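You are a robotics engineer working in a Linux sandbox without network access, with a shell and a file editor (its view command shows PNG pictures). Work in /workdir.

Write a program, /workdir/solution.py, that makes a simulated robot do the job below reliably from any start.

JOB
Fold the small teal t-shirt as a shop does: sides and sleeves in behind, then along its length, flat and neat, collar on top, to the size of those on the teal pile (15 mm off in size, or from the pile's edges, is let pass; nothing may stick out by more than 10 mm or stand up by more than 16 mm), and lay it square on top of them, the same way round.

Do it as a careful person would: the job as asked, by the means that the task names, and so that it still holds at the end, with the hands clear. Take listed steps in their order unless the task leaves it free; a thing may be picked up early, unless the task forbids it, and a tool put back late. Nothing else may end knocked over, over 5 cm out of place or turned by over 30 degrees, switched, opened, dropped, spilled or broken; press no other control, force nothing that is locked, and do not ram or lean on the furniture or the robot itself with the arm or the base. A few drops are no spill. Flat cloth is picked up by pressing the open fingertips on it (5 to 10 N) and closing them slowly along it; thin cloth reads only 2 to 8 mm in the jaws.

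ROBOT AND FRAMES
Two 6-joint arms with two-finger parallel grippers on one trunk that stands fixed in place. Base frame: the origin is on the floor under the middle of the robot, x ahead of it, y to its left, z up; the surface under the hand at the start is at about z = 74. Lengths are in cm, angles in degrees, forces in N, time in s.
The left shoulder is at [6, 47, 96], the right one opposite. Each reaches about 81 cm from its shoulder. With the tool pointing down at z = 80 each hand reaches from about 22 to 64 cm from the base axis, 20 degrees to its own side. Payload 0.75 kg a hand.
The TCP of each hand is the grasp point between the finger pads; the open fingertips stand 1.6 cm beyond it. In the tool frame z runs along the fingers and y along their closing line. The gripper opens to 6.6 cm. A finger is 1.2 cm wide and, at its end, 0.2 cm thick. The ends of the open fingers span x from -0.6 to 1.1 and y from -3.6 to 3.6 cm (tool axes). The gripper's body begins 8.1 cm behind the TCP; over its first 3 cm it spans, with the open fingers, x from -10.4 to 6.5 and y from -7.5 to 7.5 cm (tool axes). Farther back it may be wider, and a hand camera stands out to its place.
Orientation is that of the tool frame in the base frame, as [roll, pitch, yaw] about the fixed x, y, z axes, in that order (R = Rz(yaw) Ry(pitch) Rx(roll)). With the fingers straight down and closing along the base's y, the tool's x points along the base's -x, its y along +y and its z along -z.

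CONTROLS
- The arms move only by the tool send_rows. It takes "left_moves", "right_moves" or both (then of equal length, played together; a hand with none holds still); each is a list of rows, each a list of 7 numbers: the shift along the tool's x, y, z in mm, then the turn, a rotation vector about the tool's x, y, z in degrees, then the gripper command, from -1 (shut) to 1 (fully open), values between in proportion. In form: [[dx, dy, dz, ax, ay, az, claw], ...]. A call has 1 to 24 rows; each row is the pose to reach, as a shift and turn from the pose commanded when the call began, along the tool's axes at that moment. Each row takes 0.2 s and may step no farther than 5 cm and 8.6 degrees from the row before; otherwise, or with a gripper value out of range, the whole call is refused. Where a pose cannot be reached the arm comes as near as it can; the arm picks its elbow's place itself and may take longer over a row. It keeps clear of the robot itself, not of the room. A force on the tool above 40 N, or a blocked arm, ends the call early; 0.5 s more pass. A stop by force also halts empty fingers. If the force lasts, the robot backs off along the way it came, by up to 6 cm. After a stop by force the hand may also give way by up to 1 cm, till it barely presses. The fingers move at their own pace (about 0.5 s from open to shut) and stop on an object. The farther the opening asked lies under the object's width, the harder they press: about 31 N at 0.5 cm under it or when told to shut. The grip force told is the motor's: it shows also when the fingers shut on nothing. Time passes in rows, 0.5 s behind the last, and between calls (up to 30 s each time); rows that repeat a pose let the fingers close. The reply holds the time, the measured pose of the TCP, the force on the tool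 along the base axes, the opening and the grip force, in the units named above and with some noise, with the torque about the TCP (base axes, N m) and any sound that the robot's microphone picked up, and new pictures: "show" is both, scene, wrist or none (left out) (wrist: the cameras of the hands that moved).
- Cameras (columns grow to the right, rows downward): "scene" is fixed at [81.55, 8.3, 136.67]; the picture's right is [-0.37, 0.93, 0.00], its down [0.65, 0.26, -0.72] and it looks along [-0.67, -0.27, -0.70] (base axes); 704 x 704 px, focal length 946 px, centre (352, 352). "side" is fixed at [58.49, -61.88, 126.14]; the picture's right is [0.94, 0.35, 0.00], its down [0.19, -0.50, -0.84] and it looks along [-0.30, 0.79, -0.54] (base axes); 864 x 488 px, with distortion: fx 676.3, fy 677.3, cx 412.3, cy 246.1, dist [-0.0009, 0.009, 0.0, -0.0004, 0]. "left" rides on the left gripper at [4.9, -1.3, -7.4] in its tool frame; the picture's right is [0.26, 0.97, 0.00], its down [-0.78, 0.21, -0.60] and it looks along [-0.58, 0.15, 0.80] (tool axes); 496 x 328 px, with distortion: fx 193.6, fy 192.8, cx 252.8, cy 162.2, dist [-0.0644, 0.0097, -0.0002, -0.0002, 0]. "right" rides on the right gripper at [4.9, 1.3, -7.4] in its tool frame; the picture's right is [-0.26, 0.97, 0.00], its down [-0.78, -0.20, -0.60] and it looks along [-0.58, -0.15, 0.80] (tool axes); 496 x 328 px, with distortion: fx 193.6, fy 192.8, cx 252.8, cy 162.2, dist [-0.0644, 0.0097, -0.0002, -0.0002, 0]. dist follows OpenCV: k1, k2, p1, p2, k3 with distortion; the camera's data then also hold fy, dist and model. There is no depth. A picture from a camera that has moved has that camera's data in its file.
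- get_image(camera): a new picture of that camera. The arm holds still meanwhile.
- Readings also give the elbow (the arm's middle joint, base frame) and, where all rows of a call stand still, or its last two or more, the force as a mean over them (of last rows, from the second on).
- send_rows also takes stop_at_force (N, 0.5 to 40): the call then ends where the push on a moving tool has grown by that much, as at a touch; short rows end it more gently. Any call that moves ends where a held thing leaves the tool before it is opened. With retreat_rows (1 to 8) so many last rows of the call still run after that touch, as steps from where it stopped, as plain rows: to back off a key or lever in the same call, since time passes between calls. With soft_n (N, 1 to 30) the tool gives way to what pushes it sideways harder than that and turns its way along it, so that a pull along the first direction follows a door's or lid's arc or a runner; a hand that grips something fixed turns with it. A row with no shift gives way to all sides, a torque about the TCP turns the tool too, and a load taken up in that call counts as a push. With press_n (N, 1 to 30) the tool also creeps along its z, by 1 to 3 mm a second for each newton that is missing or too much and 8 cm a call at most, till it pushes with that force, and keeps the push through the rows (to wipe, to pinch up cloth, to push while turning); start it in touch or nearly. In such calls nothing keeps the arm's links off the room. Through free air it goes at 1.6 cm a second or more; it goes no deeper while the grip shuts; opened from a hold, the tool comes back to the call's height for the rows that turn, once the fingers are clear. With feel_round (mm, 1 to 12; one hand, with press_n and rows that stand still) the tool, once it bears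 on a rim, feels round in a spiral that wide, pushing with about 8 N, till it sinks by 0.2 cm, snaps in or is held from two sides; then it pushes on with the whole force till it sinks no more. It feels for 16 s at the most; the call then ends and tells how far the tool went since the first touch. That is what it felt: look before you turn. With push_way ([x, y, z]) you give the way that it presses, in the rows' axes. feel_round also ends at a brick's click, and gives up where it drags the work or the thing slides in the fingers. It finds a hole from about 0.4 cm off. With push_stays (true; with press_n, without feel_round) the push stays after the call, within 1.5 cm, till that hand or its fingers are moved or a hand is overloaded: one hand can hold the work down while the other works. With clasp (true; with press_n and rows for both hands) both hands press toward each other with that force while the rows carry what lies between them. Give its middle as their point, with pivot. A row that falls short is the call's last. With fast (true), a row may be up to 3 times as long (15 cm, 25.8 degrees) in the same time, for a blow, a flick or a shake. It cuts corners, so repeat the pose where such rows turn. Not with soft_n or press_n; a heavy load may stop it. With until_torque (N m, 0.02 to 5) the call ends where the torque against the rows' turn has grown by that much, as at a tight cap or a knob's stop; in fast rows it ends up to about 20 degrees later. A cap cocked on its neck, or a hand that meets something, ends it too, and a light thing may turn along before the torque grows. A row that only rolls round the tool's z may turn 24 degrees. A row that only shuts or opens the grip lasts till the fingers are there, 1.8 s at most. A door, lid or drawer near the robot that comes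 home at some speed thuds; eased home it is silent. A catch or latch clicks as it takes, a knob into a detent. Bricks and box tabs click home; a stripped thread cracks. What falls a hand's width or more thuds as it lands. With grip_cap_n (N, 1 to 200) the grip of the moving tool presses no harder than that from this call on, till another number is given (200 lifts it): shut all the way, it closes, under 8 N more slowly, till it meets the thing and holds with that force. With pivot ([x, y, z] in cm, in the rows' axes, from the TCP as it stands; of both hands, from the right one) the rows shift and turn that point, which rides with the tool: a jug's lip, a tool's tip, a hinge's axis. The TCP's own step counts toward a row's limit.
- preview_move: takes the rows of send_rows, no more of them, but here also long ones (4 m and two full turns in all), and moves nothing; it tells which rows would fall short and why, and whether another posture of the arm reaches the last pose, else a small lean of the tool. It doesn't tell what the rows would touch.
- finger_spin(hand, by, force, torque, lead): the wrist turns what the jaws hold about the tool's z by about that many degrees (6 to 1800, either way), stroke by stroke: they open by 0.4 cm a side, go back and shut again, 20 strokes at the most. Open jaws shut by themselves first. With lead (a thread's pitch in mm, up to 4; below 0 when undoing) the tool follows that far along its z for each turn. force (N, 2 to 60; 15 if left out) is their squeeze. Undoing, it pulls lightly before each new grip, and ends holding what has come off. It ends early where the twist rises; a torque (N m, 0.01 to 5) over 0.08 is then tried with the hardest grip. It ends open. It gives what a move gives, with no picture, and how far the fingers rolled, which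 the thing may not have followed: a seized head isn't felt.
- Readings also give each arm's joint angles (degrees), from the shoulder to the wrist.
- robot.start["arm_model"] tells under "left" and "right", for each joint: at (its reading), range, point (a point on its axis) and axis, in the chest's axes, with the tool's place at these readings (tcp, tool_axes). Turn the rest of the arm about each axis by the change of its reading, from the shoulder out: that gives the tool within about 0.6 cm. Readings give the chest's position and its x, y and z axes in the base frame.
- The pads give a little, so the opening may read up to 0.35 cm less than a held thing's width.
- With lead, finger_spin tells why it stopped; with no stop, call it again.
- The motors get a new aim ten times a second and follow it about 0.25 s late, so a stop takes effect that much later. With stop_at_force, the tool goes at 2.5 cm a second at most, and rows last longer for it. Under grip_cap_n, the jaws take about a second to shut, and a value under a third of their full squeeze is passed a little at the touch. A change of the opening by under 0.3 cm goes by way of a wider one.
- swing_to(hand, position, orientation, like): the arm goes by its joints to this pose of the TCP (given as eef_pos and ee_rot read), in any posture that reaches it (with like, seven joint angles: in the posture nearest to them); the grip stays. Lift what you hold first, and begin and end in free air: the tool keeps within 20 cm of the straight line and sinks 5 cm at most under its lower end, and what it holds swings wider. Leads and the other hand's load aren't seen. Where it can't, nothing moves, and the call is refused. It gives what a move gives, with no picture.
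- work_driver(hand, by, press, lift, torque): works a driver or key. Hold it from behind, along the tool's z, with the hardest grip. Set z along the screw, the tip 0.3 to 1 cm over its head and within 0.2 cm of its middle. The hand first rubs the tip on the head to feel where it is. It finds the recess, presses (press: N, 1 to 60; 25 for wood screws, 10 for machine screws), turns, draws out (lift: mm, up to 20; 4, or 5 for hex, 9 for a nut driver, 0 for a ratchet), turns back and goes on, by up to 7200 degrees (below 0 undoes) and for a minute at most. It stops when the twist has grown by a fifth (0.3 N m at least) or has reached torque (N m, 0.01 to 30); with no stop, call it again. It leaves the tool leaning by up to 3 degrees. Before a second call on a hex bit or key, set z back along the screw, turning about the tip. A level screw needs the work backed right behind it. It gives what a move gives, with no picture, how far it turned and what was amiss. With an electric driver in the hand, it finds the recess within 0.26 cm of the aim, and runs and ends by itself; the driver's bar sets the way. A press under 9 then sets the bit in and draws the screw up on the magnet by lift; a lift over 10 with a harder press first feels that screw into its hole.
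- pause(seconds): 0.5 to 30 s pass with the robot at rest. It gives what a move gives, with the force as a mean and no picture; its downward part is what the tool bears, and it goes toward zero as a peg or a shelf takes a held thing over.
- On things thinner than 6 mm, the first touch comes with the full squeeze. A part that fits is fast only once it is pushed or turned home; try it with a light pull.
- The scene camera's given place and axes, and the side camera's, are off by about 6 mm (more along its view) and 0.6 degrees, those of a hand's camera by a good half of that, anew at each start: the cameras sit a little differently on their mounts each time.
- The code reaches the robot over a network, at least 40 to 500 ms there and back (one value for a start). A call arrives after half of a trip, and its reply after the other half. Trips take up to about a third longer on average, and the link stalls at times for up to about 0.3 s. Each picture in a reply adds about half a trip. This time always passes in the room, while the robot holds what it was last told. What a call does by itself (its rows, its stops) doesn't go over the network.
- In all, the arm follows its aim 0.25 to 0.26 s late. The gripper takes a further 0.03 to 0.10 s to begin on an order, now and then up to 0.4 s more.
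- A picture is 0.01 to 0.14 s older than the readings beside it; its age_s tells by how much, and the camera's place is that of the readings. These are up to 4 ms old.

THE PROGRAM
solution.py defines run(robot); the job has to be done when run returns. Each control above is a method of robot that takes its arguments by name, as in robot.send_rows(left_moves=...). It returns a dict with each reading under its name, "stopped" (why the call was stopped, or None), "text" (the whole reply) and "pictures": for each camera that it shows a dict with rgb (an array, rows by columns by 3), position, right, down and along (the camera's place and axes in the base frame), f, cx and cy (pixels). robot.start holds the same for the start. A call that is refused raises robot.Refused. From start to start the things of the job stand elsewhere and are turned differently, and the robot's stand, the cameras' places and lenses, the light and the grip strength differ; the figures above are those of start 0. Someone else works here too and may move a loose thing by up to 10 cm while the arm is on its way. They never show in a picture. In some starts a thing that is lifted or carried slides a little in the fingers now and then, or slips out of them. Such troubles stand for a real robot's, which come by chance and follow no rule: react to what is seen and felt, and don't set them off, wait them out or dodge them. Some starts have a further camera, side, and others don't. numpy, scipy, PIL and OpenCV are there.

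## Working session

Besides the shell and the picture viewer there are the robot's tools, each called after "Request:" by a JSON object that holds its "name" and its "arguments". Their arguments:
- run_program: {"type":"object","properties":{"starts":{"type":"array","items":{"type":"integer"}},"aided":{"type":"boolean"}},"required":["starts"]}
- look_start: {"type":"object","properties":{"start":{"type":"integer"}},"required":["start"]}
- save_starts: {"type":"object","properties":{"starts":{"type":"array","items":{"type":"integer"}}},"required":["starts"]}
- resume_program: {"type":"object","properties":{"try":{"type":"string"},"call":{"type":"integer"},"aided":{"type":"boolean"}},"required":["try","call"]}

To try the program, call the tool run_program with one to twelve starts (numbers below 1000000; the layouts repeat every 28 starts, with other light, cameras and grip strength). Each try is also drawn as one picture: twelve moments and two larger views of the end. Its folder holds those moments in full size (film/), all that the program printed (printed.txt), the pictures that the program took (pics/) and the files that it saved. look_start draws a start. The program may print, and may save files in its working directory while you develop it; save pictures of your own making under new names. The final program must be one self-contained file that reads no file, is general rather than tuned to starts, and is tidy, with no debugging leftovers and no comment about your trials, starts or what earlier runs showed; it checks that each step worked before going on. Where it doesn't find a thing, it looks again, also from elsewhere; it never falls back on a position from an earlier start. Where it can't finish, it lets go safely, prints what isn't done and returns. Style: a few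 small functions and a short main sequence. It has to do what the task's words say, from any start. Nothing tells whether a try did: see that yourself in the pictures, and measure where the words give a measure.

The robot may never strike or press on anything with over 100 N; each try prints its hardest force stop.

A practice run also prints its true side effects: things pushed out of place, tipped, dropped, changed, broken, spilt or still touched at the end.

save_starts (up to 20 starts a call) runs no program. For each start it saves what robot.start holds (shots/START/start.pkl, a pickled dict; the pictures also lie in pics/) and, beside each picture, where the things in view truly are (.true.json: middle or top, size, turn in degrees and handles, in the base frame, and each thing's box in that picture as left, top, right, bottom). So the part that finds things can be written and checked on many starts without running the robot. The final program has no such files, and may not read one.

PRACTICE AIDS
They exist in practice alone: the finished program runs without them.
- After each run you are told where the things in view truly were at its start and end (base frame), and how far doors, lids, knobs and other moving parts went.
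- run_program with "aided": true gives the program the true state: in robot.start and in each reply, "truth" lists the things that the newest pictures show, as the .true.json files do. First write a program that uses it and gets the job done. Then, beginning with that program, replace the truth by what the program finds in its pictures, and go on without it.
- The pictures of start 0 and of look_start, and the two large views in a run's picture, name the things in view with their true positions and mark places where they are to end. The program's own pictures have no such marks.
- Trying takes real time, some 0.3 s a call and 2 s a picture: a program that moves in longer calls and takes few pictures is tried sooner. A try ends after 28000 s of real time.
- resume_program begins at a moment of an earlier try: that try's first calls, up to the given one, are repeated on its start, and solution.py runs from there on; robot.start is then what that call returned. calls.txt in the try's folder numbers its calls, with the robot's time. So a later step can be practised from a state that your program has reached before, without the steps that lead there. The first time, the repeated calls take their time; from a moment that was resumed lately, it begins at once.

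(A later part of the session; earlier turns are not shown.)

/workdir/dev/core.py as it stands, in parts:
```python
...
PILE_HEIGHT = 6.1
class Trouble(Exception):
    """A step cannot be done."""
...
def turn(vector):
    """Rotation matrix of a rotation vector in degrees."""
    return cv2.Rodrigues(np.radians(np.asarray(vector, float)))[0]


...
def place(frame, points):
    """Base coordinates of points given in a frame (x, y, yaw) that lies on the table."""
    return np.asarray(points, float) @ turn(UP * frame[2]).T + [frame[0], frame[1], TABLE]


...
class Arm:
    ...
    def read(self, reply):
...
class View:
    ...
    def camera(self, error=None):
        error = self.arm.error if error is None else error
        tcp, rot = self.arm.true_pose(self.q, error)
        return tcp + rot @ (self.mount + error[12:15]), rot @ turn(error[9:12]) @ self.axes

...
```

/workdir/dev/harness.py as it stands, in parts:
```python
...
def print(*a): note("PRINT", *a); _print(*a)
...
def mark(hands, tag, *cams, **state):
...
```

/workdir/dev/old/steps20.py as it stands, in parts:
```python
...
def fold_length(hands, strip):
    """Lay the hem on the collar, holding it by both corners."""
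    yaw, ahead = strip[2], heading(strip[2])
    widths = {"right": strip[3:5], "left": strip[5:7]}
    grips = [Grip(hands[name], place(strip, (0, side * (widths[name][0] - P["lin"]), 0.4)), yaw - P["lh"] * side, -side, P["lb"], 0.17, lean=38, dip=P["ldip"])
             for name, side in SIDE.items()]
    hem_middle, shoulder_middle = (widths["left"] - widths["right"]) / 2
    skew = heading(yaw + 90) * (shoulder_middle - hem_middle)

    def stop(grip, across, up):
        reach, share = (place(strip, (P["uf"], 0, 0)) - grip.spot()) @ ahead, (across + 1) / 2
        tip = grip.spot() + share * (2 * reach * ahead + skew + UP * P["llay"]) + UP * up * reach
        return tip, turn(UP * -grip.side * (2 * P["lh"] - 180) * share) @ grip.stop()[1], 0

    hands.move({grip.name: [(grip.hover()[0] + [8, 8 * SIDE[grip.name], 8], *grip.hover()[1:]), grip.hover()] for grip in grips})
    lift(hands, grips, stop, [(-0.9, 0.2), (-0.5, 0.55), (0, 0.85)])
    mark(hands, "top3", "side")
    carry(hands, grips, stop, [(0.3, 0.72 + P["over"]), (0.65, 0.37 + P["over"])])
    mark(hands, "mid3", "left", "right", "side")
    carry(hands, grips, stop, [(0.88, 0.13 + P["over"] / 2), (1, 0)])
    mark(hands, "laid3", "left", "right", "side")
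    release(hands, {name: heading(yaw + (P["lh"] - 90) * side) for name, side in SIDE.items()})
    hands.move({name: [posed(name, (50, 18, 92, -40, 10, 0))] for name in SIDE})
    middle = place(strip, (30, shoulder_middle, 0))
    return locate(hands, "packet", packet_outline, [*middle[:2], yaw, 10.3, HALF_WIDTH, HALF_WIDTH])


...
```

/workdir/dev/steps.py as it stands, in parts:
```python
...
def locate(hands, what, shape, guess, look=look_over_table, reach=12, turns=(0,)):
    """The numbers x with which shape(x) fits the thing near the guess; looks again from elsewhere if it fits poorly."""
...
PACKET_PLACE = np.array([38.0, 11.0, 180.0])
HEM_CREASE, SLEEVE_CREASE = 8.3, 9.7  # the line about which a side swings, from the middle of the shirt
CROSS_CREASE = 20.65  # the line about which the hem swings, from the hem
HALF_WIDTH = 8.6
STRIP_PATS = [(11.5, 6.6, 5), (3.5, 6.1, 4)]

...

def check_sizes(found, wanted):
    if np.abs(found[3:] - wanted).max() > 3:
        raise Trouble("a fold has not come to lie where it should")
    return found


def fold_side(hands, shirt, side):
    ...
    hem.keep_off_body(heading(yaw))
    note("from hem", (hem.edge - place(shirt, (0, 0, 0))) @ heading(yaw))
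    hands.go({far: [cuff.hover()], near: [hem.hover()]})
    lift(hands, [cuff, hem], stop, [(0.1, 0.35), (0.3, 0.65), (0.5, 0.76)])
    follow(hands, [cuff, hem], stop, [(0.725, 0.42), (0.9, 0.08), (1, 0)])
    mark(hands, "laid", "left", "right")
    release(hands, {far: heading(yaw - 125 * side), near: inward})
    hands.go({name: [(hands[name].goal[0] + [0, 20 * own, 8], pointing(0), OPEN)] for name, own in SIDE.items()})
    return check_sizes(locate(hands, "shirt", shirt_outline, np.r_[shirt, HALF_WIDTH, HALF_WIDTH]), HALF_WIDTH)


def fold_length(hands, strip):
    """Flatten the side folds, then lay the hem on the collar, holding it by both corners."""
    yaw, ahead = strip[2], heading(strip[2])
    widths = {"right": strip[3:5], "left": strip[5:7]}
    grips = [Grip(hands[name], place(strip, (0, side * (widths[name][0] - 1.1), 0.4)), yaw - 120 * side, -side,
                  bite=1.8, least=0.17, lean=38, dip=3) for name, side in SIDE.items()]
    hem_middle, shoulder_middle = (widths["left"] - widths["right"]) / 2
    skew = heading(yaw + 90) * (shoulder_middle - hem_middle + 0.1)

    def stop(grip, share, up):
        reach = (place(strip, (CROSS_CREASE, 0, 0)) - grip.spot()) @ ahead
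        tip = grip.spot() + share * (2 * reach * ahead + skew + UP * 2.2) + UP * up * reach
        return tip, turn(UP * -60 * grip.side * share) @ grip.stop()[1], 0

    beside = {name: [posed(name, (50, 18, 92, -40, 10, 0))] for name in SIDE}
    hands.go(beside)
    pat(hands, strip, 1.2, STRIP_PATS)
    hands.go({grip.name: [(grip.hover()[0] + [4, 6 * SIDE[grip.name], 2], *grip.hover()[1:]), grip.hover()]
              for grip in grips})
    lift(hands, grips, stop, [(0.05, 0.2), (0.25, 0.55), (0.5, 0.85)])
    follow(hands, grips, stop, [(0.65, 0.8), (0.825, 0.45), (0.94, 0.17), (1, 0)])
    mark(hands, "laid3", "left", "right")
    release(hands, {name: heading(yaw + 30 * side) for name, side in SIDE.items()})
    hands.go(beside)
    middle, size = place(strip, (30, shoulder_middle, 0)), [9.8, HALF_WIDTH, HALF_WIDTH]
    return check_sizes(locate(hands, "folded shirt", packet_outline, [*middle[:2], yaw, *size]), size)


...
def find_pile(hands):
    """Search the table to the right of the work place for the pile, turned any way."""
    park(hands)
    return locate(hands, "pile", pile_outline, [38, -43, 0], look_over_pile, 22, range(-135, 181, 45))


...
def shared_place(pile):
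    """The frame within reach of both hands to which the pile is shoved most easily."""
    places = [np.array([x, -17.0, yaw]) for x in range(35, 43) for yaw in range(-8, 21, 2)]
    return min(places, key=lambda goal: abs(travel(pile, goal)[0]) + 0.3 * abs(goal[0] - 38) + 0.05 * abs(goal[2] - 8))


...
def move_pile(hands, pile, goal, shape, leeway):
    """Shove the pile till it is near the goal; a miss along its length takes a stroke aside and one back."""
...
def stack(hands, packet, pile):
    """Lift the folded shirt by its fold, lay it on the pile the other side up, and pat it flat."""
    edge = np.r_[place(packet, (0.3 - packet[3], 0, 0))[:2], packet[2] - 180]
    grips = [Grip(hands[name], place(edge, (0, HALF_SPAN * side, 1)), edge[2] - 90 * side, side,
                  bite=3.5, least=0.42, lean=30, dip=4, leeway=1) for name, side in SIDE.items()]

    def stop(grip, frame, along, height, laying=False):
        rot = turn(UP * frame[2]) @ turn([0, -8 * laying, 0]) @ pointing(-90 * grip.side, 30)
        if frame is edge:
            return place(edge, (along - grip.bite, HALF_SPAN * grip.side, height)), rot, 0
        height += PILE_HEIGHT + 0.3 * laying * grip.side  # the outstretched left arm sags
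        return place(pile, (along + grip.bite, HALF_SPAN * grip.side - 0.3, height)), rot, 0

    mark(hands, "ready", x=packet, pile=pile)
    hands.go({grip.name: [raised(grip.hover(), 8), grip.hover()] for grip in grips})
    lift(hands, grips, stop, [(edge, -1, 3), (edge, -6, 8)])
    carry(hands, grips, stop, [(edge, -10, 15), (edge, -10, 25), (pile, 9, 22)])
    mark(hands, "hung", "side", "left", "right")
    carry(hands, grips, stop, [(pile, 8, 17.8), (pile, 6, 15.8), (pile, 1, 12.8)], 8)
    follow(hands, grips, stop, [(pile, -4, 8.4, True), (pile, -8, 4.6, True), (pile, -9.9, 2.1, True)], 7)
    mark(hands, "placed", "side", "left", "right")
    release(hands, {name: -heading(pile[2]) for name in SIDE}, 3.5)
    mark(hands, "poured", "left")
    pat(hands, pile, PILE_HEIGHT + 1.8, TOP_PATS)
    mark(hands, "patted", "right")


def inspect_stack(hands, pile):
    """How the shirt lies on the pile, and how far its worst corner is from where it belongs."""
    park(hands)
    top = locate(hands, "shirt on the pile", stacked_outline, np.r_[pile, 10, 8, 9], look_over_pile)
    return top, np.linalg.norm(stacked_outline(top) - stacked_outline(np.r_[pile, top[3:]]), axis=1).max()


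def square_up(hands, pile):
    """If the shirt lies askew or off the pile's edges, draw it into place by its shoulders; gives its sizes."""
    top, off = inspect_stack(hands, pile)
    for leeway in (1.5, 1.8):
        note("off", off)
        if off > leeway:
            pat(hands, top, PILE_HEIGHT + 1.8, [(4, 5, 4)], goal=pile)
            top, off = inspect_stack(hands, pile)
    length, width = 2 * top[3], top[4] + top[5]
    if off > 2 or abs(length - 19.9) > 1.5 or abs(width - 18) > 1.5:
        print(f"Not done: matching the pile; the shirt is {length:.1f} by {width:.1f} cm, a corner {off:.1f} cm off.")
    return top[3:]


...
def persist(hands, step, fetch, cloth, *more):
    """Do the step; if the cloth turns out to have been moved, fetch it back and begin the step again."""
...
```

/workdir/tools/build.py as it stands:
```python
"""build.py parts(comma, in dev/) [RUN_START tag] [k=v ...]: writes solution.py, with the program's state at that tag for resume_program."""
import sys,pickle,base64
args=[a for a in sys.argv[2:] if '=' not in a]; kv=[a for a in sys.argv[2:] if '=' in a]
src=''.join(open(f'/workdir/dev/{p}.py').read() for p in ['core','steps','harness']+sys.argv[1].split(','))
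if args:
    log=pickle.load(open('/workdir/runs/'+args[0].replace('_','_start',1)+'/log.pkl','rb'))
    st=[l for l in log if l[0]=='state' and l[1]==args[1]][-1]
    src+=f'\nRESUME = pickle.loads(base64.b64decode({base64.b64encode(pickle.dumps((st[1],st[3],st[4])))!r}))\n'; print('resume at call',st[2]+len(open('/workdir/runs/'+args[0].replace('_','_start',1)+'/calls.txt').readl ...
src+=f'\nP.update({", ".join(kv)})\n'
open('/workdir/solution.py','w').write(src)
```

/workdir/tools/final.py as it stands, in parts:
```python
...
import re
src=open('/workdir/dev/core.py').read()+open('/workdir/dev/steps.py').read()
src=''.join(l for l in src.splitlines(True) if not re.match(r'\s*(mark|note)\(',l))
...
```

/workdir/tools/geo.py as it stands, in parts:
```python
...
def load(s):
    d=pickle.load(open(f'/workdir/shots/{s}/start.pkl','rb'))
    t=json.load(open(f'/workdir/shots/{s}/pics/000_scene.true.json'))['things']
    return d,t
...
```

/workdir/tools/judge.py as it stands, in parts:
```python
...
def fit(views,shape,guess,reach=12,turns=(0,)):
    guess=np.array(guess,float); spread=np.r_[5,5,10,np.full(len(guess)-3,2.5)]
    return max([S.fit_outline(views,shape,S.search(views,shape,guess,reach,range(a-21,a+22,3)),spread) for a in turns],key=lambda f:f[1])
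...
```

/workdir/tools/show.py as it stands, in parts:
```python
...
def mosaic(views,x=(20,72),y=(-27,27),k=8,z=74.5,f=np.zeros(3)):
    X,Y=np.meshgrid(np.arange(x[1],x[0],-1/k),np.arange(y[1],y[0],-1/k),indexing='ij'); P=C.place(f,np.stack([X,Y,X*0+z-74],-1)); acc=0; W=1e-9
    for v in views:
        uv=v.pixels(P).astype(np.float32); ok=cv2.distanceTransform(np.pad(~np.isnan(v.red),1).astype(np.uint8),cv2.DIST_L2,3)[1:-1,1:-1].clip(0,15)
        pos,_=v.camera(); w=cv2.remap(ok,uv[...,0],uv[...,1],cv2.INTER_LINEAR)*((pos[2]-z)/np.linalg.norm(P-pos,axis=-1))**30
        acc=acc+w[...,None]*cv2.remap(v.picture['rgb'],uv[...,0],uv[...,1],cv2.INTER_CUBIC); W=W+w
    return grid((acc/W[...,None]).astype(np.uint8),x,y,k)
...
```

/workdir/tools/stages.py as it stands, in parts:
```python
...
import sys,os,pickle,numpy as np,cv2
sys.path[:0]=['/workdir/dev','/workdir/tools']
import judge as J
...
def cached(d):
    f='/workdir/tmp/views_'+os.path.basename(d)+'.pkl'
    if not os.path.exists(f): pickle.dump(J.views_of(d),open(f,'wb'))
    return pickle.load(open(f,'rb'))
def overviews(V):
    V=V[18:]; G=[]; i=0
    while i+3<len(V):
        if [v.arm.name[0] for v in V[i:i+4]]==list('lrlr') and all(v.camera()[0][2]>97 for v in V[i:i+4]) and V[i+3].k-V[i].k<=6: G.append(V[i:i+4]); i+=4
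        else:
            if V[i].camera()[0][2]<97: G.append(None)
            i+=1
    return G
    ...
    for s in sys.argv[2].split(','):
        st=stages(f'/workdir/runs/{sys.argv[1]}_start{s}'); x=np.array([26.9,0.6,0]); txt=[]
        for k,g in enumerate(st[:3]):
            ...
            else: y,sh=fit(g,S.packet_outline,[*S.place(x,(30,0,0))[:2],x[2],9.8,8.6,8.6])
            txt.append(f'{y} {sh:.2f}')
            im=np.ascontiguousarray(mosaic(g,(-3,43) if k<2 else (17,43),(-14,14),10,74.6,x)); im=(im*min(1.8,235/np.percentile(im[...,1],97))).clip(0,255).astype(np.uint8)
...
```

```bash
cd /workdir; cat > tools/turned.py <<'E'
"""turned.py RUN starts: the turned packet of clean tries"""
import sys,numpy as np,cv2
sys.path[:0]=['/workdir/dev','/workdir/tools']
from stages import *
ims=[]
for s in sys.argv[2].split(','):
    V,arms=cached(f'/workdir/runs/{sys.argv[1]}_start{s}'); g=[g for g in overviews(V) if g][-1]
    y,sh=fit(g,S.packet_outline,[38,11,180,9.8,8.6,8.6])
    print(s,y,f'{sh:.2f}',' '.join(f"{v.arm.name[0]}{v.camera()[0][0]:.0f}" for v in V[18:] if v.camera()[0][2]<97))
    im=np.ascontiguousarray(mosaic(g,(-14,14),(-14,14),10,75.2,y)); im=(im*min(1.8,235/np.percentile(im[...,1],97))).clip(0,255).astype(np.uint8)
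    cv2.putText(im,s,(22,26),0,0.55,(255,40,40),1); ims.append(im)
n=min(6,len(ims)); ims+=[ims[0]*0]*(-len(ims)%n)
cv2.imwrite(f'/workdir/tmp/t_{sys.argv[1]}.png',np.vstack([np.hstack(ims[i:i+n]) for i in range(0,len(ims),n)])[...,::-1])
E
python tools/turned.py 039 1021,1022,1023,1024,1025,1026,1027,1028,1029,1030,1031; sed -n 160,200p runs/039_start1031/calls.txt | tr '\n' ';'; echo;  sed -n 160,200p runs/039_start1030/calls.txt | tr '\n' ';'
```

```text
1021 [  37.6   11.1  179.6    9.5    9.4    9.2] 0.86 r51 l22 l51 r21 l30 r29 l45 r45
1022 [  37.5   11.1  179.7    9.7    8.5    8.7] 0.83 r51 l21 l50 r20 l30 r29 l45 r44
1023 [  37.9   11.0  174.8    9.4    8.4    8.9] 0.83 r50 l21 l50 r21 l30 r30 l46 r44
1024 [  37.7   11.2  178.5    9.5    8.4    9.1] 0.88 r51 l21 l50 r21 l30 r29 l45 r44
1025 [  37.5   10.8  176.7    9.6    8.4    8.8] 0.83 r50 l22 l50 r21 l30 r30 l46 r44
1026 [  37.8   11.3  178.5    9.4    8.6    8.5] 0.85 r51 l21 l49 r21 l29 r29 l45 r44
1027 [  37.5   11.1  175.7    9.5    8.4    9.1] 0.85 r50 l21 l50 r21 l29 r29 l46 r44
1028 [  38.0   11.4  176.6    9.5    8.7    8.8] 0.88 r51 l21 l50 r20 l30 r30 l46 r44
1029 [  37.5   11.0  178.5    9.5    8.2    9.3] 0.85 r51 l21 l21 l49 r21 l29 r29 l45 r44
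1030 [  37.6   10.7  176.5    9.5    9.0    8.8] 0.84 r52 l21 l51 r21 l30 r30 l45 r43
1031 [  37.6   10.8  175.4    9.7    8.3    9.6] 0.88 r51 l22 l51 r20 l29 r30 l46 r43
160 288.7 s send_rows;161 288.9 s get_image;162 292.3 s send_rows;163 292.4 s get_image;164 297.4 s send_rows;165 303.1 s send_rows;166 304.7 s send_rows;167 308.3 s send_rows;168 311.5 s send_rows;169 311.7 s get_image;170 314.9 s send_rows;171 315.0 s get_image;172 317.2 s send_rows;173 317.4 s get_image;174 320.7 s send_rows;175 320.9 s get_image;176 324.6 s send_rows;177 325.7 s send_rows;178 325.9 s get_image;179 327.6 s send_rows;180 329.5 s send_rows;181 333.4 s send_rows;182 334.4 s send_rows;183 334.6 s get_image;184 336.3 s send_rows;185 338.2 s send_rows;186 342.3 s send_rows;187 344.5 s send_rows;188 348.0 s send_rows;189 351.4 s send_rows;190 353.9 s send_rows;191 357.0 s send_rows;192 359.3 s send_rows;193 361.6 s send_rows;194 363.6 s send_rows;195 365.1 s send_rows;196 366.6 s send_rows;197 368.6 s send_rows;198 370.1 s send_rows;199 371.8 s send_rows;200 373.9 s send_rows;
160 301.0 s send_rows;161 301.2 s get_image;162 301.5 s get_image;163 303.8 s send_rows;164 304.0 s get_image;165 304.3 s get_image;166 308.8 s send_rows;167 313.2 s send_rows;168 313.4 s get_image;169 316.6 s send_rows;170 316.8 s get_image;171 319.0 s send_rows;172 319.2 s get_image;173 322.6 s send_rows;174 322.9 s get_image;175 327.6 s send_rows;176 331.9 s send_rows;177 336.2 s send_rows;178 337.9 s send_rows;179 341.4 s send_rows;180 344.7 s send_rows;181 344.9 s get_image;182 348.1 s send_rows;183 348.3 s get_image;184 350.5 s send_rows;185 350.8 s get_image;186 354.2 s send_rows;187 354.4 s get_image;188 358.1 s send_rows;189 359.2 s send_rows;190 359.4 s get_image;191 361.2 s send_rows;192 363.1 s send_rows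;193 367.2 s send_rows;194 368.3 s send_rows;195 368.5 s get_image;196 370.3 s send_rows;197 372.3 s send_rows;198 376.2 s send_rows;199 378.3 s send_rows;200 381.9 s send_rows;
```

View /workdir/tmp/t_039.png

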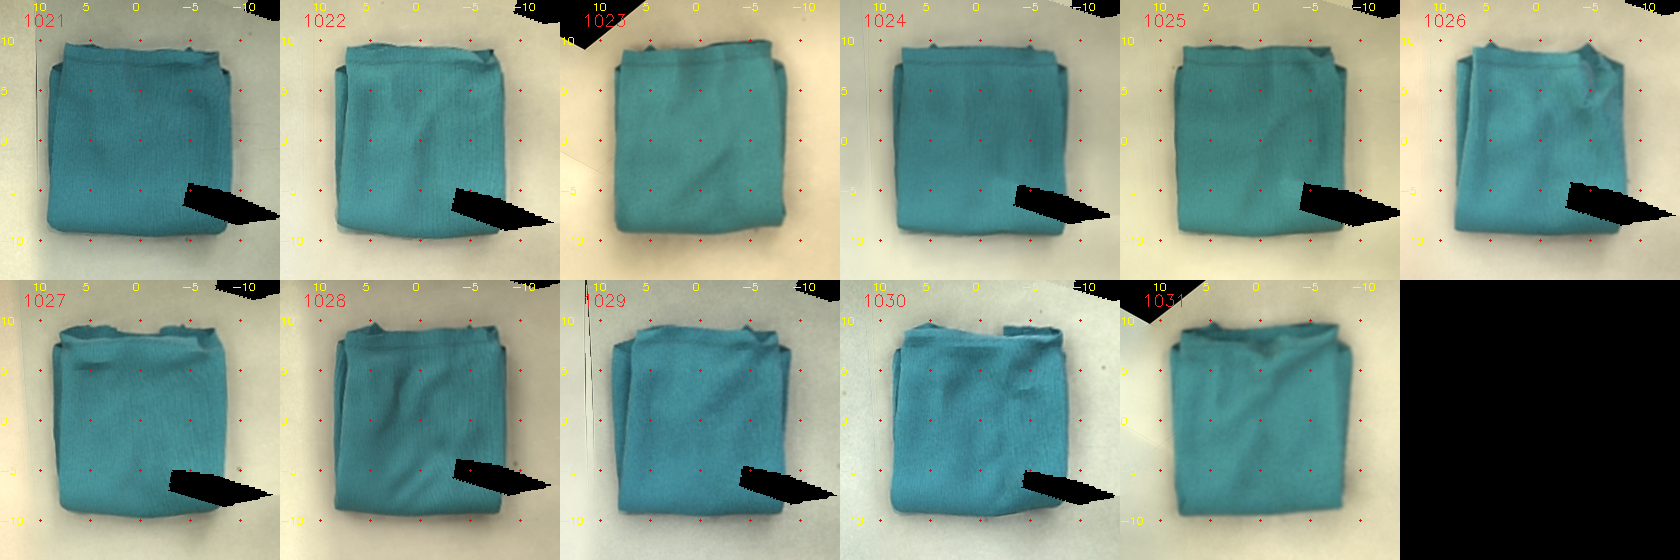

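```bash
cd /workdir; cat tools/cuff.py | head -30; cat tools/gaps.py; cat > tools/cuff3.py <<'E'
import sys,glob,pickle,re,numpy as np
sys.path[:0]=['/workdir/dev']
import core as C
np.set_printoptions(precision=2,suppress=True,linewidth=250,floatmode='fixed',sign=' ')
R=[]
for run in sys.argv[1:]:
  for d in sorted(glob.glob(f'/workdir/runs/{run}_start*')):
    log=pickle.load(open(d+'/log.pkl','rb')); truth=None; last={}; P=open(d+'/notes.txt').readline(); cf=float(re.findall("'cfold': ([-\\d.]+)",P)[0]); calls=[]
    for l in log:
        if l[0]=='call' and 'clock' in l[3]: calls.append(l)
        if l[0]=='call' and l[3].get('truth') and any('neck' in x for x in l[3]['truth']): truth=[x for x in l[3]['truth'] if 'neck' in x][0]
        if l[0]=='state':
            last[l[1]]=l
            if l[1] in('fit side-1','fit side1') and 'laid' in last:
                side=int(l[1][8:]); far=('left','right')[::side][0]; x=l[4]['x']
                c=(np.array(truth['own_corners'][2 if side>0 else 3])-truth['neck'])@C.turn(C.UP*x[2])
                R.append((side,round(-c[1]*side+2*(cf-9.55),1),d.split('runs/')[1],last['pinched '+far][3][far]['gap'],last['laid'][3][far]['gap'],round(x[-1]-cf+9.55,1),round(truth['top_z']-74,1)))
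                del last['laid']
for side in(-1,1):
    r=sorted(x for x in R if x[0]==side)
    for x in r[:16]: print(*x)
    print('rest',np.array(sorted(x[3] for x in r[16:])),np.mean([x[5] for x in r[16:]]))
E
python tools/cuff3.py 023 024 027 034
```

```text
import sys
sys.path[:0]=['/workdir/dev','/workdir/tools']
from show import *
ims=[]
for s in sys.argv[2].split(','):
    V,S,F,log=loadrun(f'/workdir/runs/{sys.argv[1]}_start{s}')
    a,b=S['fit side-1'][1],S['fit side1'][1]
    for tag in ('pressed left','pinched left','laid'):
        t=[t for t in V if t.rstrip('+')==tag and a<S[t][1]<b][-1]; im=np.ascontiguousarray(V[t][0].picture['rgb'][10:220,110:390,::-1]); cv2.putText(im,f"{s} {tag} {S[t][2]['left']['gap']}",(3,205),0,0.45,(0,255,255),1); ims.append(im)
    im=[v for v in V[t] if v.arm.name=='right'][0].picture['rgb'][::-1,::-1,::-1]; ims.append(cv2.resize(im[:240,100:420],(280,210)))
    for t in ('ov side-1','ov side1'): ims.append(np.ascontiguousarray(mosaic(V[t],(19,40),(-14,14),10,74.7,S['fit'+t[2:]][3]['x'])[:210,:280,::-1]))
cv2.imwrite('/tmp/a.png',np.vstack([np.hstack(ims[i:i+6]) for i in range(0,len(ims),6)]))
import sys,re,glob
for s in sys.argv[2].split(','):
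    out=[]
    for l in open(f'/workdir/runs/{sys.argv[1]}_start{s}/notes.txt'):
        m=re.match(r'\[\d+ (\d+)s\] (.*?) t [\d.]+ l .*?gap ([\d.]+) .*gap ([\d.]+)',l)
        f=lambda x:str(round(float(x)*100))
        if m and m[2].split()[0] in('pinched','laid','mid3','laid3','hung','placed'):
            out.append(m[2][8]+f(m[3 if 'left' in m[2] else 4]) if 'pinched' in m[2] else f'{m[2]} {f(m[3])}/{f(m[4])}'+(' |' if 'laid' in m[2] else ''))
        if '!!' in l: out.append('!'+('left' if 'left the' in l else 'force' if 'force on' in l else 'short' if 'short' in l else l[14:60]))
        if 'Traceback' in l: out.append('TRACEBACK')
    print(s,' '.join(out),l.strip())
-1 2.3 024_start709 0.26 0.24 8.8 2.5
-1 2.6 027_start740 0.2 0.17 9.1 2.7
-1 4.1 023_start375 0.24 0.24 8.2 2.5
-1 4.3 023_start477 0.26 0.26 8.6 2.2
-1 4.4 023_start537 0.2 0.2 8.3 2.2
-1 4.4 023_start665 0.25 0.25 8.4 3.0
-1 4.5 027_start730 0.23 0.23 8.0 2.3
-1 4.5 034_start766 0.23 0.22 8.7 3.0
-1 4.6 023_start419 0.26 0.26 7.9 2.3
-1 4.6 024_start718 0.22 0.22 8.2 2.2
-1 4.6 034_start761 0.21 0.23 8.8 2.3
-1 4.8 027_start731 0.2 0.2 8.6 3.0
-1 4.8 034_start763 0.23 0.23 8.0 2.5
-1 4.8 034_start768 0.22 0.22 8.8 3.0
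-1 4.9 027_start747 0.34 0.23 8.5 2.9
-1 5.0 023_start454 0.23 0.23 8.3 2.5
rest [ 0.20  0.21  0.21  0.22  0.22  0.22  0.22  0.22  0.22  0.22  0.22  0.23  0.23  0.23  0.23  0.23  0.23  0.24  0.24  0.25  0.25  0.25  0.25  0.25  0.26  0.26  0.26  0.26  0.26  0.26  0.26  0.43] 8.00625
1 2.4 024_start703 0.19 0.19 9.5 3.0
1 3.1 024_start718 0.22 0.18 9.3 3.0
1 4.1 023_start375 0.2 0.22 8.6 3.3
1 4.1 027_start748 0.24 0.24 8.6 2.9
1 4.4 023_start574 0.24 0.24 8.8 2.6
1 4.4 027_start735 0.22 0.22 8.7 2.5
1 4.5 023_start454 0.22 0.22 9.0 2.5
1 4.5 034_start766 0.22 0.23 8.9 3.0
1 4.6 024_start723 0.23 0.24 8.7 3.2
1 4.7 023_start477 0.23 0.24 8.7 2.3
1 4.7 023_start604 0.24 0.24 8.7 3.1
1 4.7 023_start633 0.22 0.22 8.8 2.6
1 4.7 027_start730 0.23 0.2 8.5 2.4
1 4.8 023_start665 0.25 0.25 8.7 2.9
1 4.8 027_start731 0.23 0.23 8.3 2.7
1 4.9 023_start439 0.22 0.22 8.6 2.3
rest [ 0.20  0.21  0.22  0.22  0.22  0.22  0.22  0.22  0.22  0.22  0.22  0.22  0.22  0.23  0.23  0.23  0.23  0.23  0.23  0.23  0.23  0.24  0.24  0.24  0.24  0.25  0.25  0.25  0.26  0.26  0.32  0.34] 8.45625
```

```bash
cd /workdir; ls runs/039_start1023/film runs/039_start1023; python - <<'E'
import cv2,json,glob,numpy as np,sys
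sys.path[:0]=['tools']
for s in (1023,1027):
    print(cv2.imread(sorted(glob.glob(f'runs/039_start{s}/film/*'))[-1]).shape)
E
cat tools/stackfit.py | head -50; python tools/pats.py -v 034 | cut -c1-200
```

```text
runs/039_start1023:
calls.txt
film
film.png
pics
printed.txt
solution.py

runs/039_start1023/film:
00_0s.png
01_27s.png
02_55s.png
03_82s.png
04_108s.png
05_138s.png
06_175s.png
07_225s.png
08_282s.png
09_350s.png
10_436s.png
11_536s.png
(400, 640, 3)
(400, 640, 3)
import sys,numpy as np
sys.path[:0]=['/workdir/dev','/workdir/tools']
import core as C
from show import loadrun
np.set_printoptions(precision=1,suppress=True,linewidth=200,floatmode='fixed')
def shape(x):
    L,w0,w1=x[3:]
    return C.place(x,C.mirrored([(-L,w0,7),(L-2.1,w1,7.7),(L-1.2,6.4,7.7),(L,5,7.3),(L-1.3,2.2,7.3)]))
def extents(views,pile,z=7.0):
    s=np.arange(-14,14.01,0.1); g=np.stack(np.meshgrid(s,s,[z],indexing='ij'),-1)[:,:,0]
    seen=np.array([v.cloth(C.place(pile,g)) for v in views]); m=(seen.max(0)>0)&(seen.min(0)>=0)
    import cv2
    m=cv2.morphologyEx(m.astype(np.uint8),cv2.MORPH_OPEN,np.ones((3,3)))>0
    p=g[m]; return np.r_[-p[:,0].min()-9.95,p[:,0].max()-9.95,p[:,1].max()-9,-p[:,1].min()-9]
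if __name__=='__main__':
  for s in sys.argv[2].split(','):
    try: V,S,F,log=loadrun(f'/workdir/runs/{sys.argv[1]}_start{s}' if '_' not in s else '/workdir/runs/'+s.replace('_','_start')); v=V['ov stack']
    except Exception: continue
    p=S['ready'][3]['pile'][:3]
    x,share=C.fit_outline(v,shape,np.r_[p,10,8,8.7],[5,5,10,2.5,2.5,2.5],(24,16,8,3))
    print(s,len(v),C.turn(-C.UP*p[2])@(x[:3]-p),2*x[3:],round(share,2),'beyond fold,collar,left,right',extents(v,p))
 756 neck [ 0.5  0.2  0.4  0.2  0.6  0.8  0.8  0.8] top [ 4.9  3.9  3.9  3.8  3.7  3.7  3.5  3.4]
 757 neck [ 1.8  1.8  1.8  1.7  1.9  1.9  1.8  1.6] top [ 4.7  3.9  3.8  3.8  3.7  3.7  3.4  3.1]
 758 neck [ 0.1  0.3  0.3  0.3  0.3  0.3  0.3  0.3] top [ 4.2  3.7  3.2  3.2  3.1  2.8  2.8  2.8]
 759 neck [ 1.2  1.1  1.2  1.2  1.5  1.8  1.6  1.6] top [ 5.0  4.1  3.5  3.3  3.2  3.1  2.8  2.9]
 761 neck [ 1.7  1.6  1.6  1.3  1.4  1.4  1.4  1.2] top [ 5.2  4.3  4.2  4.0  3.9  3.9  3.8  3.5]
 763 neck [ 1.3  1.1  1.2  1.1  1.2  1.2  1.2  1.2] top [ 4.7  3.3  3.2  3.2  3.0  3.0  2.9  2.9]
 766 neck [-0.3 -0.2  0.1 -0.0  0.1  0.2  0.1  0.0] top [ 3.8  3.6  3.5  3.5  3.2  3.1  3.0  2.9]
 767 neck [ 0.3  0.3  0.3  0.3  0.3  0.2  0.2  0.2] top [ 3.8  3.6  3.5  3.5  3.1  3.0  2.8  2.9]
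 768 neck [ 1.7  1.6  1.7  1.6  1.6  1.6  1.6  1.6] top [ 5.0  3.6  3.4  3.3  3.2  3.1  3.0  3.0]
 772 neck [ 0.2  0.5  0.6  0.5  0.8  0.7  0.7  0.6] top [ 4.3  4.0  4.0  3.9  3.9  3.9  3.4  3.3]
 775 neck [-0.0  0.1  0.1  0.1 -0.0  0.0 -0.1 -0.1] top [ 3.9  3.0  2.9  2.8  2.7  2.6  2.6  2.5]
 776 neck [ 1.1  1.1  1.1  1.0  0.9  0.8  0.7  0.7] top [ 4.5  3.5  3.2  3.2  2.9  2.9  2.9  2.9]
12
neck v     mean [ 0.8  0.8  0.9  0.8  0.9  0.9  0.9  0.8] std [ 0.7  0.6  0.6  0.6  0.6  0.6  0.6  0.6] step std [ 0.1  0.1  0.1  0.2  0.1  0.1  0.1]
hem mid    mean [ 0.4  0.4  0.5  0.4  0.5  0.5  0.5  0.4] std [ 0.9  0.9  0.9  0.9  0.9  0.9  0.9  0.9] step std [ 0.1  0.0  0.0  0.1  0.1  0.1  0.0]
hem spread mean [ 7.7  7.7  7.7  7.7  7.7  7.7  7.7  7.7] std [ 2.9  2.9  2.9  2.9  2.9  2.9  2.9  2.9] step std [ 0.1  0.0  0.1  0.1  0.1  0.1  0.1]
top        mean [ 4.5  3.7  3.5  3.5  3.3  3.2  3.1  3.0] std [ 0.5  0.3  0.4  0.3  0.4  0.4  0.3  0.3] step std [ 0.4  0.2  0.1  0.1  0.1  0.1  0.1]
neck u     mean [ 8.7  8.8  8.8  8.7  8.7  8.8  8.9  8.9] std [ 0.8  0.7  0.8  0.8  0.8  0.8  0.8  0.8] step std [ 0.1  0.0  0.0  0.1  0.1  0.1  0.0]
```

```bash
cd /workdir; python - <<'E'
p='dev/steps.py'; s=open(p).read()
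def rep(a,b):
    global s
    assert s.count(a)==1,(a,s.count(a)); s=s.replace(a,b)
rep("HEM_CREASE, SLEEVE_CREASE = 8.3, 9.7","HEM_CREASE, SLEEVE_CREASE = 8.4, 9.6")
rep("HALF_WIDTH = 8.6\n","HALF_WIDTHS = [7.6, 8.7]  # of the shirt with its sides folded in, at hem and shoulder\n")
rep("np.r_[shirt, HALF_WIDTH, HALF_WIDTH]), HALF_WIDTH)","np.r_[shirt, HALF_WIDTHS]), np.r_[shirt[3:], HALF_WIDTHS])")
rep("[9.8, HALF_WIDTH, HALF_WIDTH]","[9.8, 8.3, 8.8]")
rep("(pile, -9.9, 2.1, True)","(pile, -9.8, 2.1, True)")
rep("length, width = 2 * top[3], top[4] + top[5]","length, width = 2 * top[3], 2 * max(top[4:])")
rep('''def check_sizes(found, wanted):
    if np.abs(found[3:] - wanted).max() > 3:
        raise Trouble("a fold has not come to lie where it should")
    return found
''','''def check_fold(hands, what, shape, expected):
    found = locate(hands, what, shape, expected)
    if np.abs(found - expected)[3:].max() > 3:
        raise Trouble("a fold has not come to lie where it should")
    return found
''')
rep('''check_sizes(locate(hands, "shirt", shirt_outline, np.r_[shirt, HALF_WIDTHS]), np.r_[shirt[3:], HALF_WIDTHS])''','''check_fold(hands, "shirt", shirt_outline, np.r_[shirt, HALF_WIDTHS])''')
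rep('''    middle, size = place(strip, (30, shoulder_middle, 0)), [9.8, 8.3, 8.8]
    return check_sizes(locate(hands, "folded shirt", packet_outline, [*middle[:2], yaw, *size]), size)
''','''    middle = place(strip, (30, shoulder_middle, 0))
    return check_fold(hands, "folded shirt", packet_outline, np.r_[middle[:2], yaw, PACKET_SIZE])
''')
rep("HALF_WIDTHS = [7.6, 8.7]  # of the shirt with its sides folded in, at hem and shoulder\n","HALF_WIDTHS = [7.6, 8.7]  # of the shirt with its sides folded in, at hem and shoulder\nPACKET_SIZE = [9.8, 8.3, 8.8]  # as packet_outline takes it\n")
open(p,'w').write(s)
E
cat > dev/v40.py <<'E'
_pat = pat
def pat(hands, frame, height, spots, goal=None):
    if spots is STRIP_PATS and P["inset"]:
        right, left = frame[3:5], frame[5:7]
        (a, b), half = (left - right) / 2, (left + right) / 2
        mid = np.r_[place(frame, (0, a, 0))[:2], frame[2] + np.degrees((b - a) / 38)]
        _pat(hands, mid, 1.5, [(u, np.interp(u, (0, 38), half) - P["inset"], 2.2) for u in np.linspace(35, 2.8, 8)])
        mark(hands, "ironed", "left")
        return
    _pat(hands, frame, height, spots, goal)
def put_on_pile(hands, packet):
    home = find_pile(hands)
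    pile = move_pile(hands, home, shared_place(home), pile_outline, (2.2, 2.2, 10))
    persist(hands, stack, fetch_packet, packet, pile)
    top, off = inspect_stack(hands, pile)
    mark(hands, "over", "side", "scene")
    _pat(hands, top, PILE_HEIGHT + 1.8, [(u, np.interp(u, (-10, 8), top[4:]) - 1.0, 2) for u in (5, 1, -3, -7)] + [(u, 4.5, 2) for u in (-7, -3, 1, 5)])
    mark(hands, "again", "left")
P["inset"] = 0.9
VAR = {s: dict(inset=(0.9, 1.5)[i % 2]) for i, s in enumerate([0, 3, 12, 23, 5, 20, 10, 1, 2, 16, 24, 26])}
E
python tools/build.py v40; timeout 560 python tools/dry.py 3 12 2>&1 | tail -12; tail -3 tmp/dry/notes.txt | cut -c1-200
```

```text
3 t 541 l margin [99  0 34 77 14 41] q5 16 [156 7s] laid3 t 227.4 l [ q2 [0 0s] {'off': 1.4, 'cfold r margin [98  0 29 77 14 21] q5 10 [156 7s] laid3 t 227.4 l [ q2 [271 10s] placed t 426.4 l
12 t 541 l margin [99  0 34 76 14 39] q5 15 [329 13s] patup t 510.2 l  q2 [0 0s] {'off': 1.4, 'cfold r margin [98  0 34 76 14 34] q5 11 [156 8s] laid3 t 227.6 l [ q2 [188 10s] ov pile t 296.2 
[353 13s]       truth [[24.9, -17.8, 74.2], [23.9, 12.4, 74.3], [54.2, 21.4, 74.3], [55.8, -24.6, 74.3]] [62.9, -1.4, 74.2] 74.8
[353 13s]       pile [[45.5, -37.9, 79.1, 19.0], [44.9, -37.7, 77.0, 20.0], [45.7, -38.0, 75.0, 18.0]]
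[353 13s] end
```

```bash
cd /workdir; sed -i 's/np.linspace(35, 2.8, 8)/np.linspace(34.3, 2.8, 8)/' dev/v40.py; python tools/build.py v40; tail -4 solution.py | cut -c1-200; python -c "print([784+l for l in [0, 3, 12, 23, 5, 20, 10, 1, 2, 16, 24, 26]])"
```

```text
P["inset"] = 0.9
VAR = {s: dict(inset=(0.9, 1.5)[i % 2]) for i, s in enumerate([0, 3, 12, 23, 5, 20, 10, 1, 2, 16, 24, 26])}

P.update()
[784, 787, 796, 807, 789, 804, 794, 785, 786, 800, 808, 810]
```

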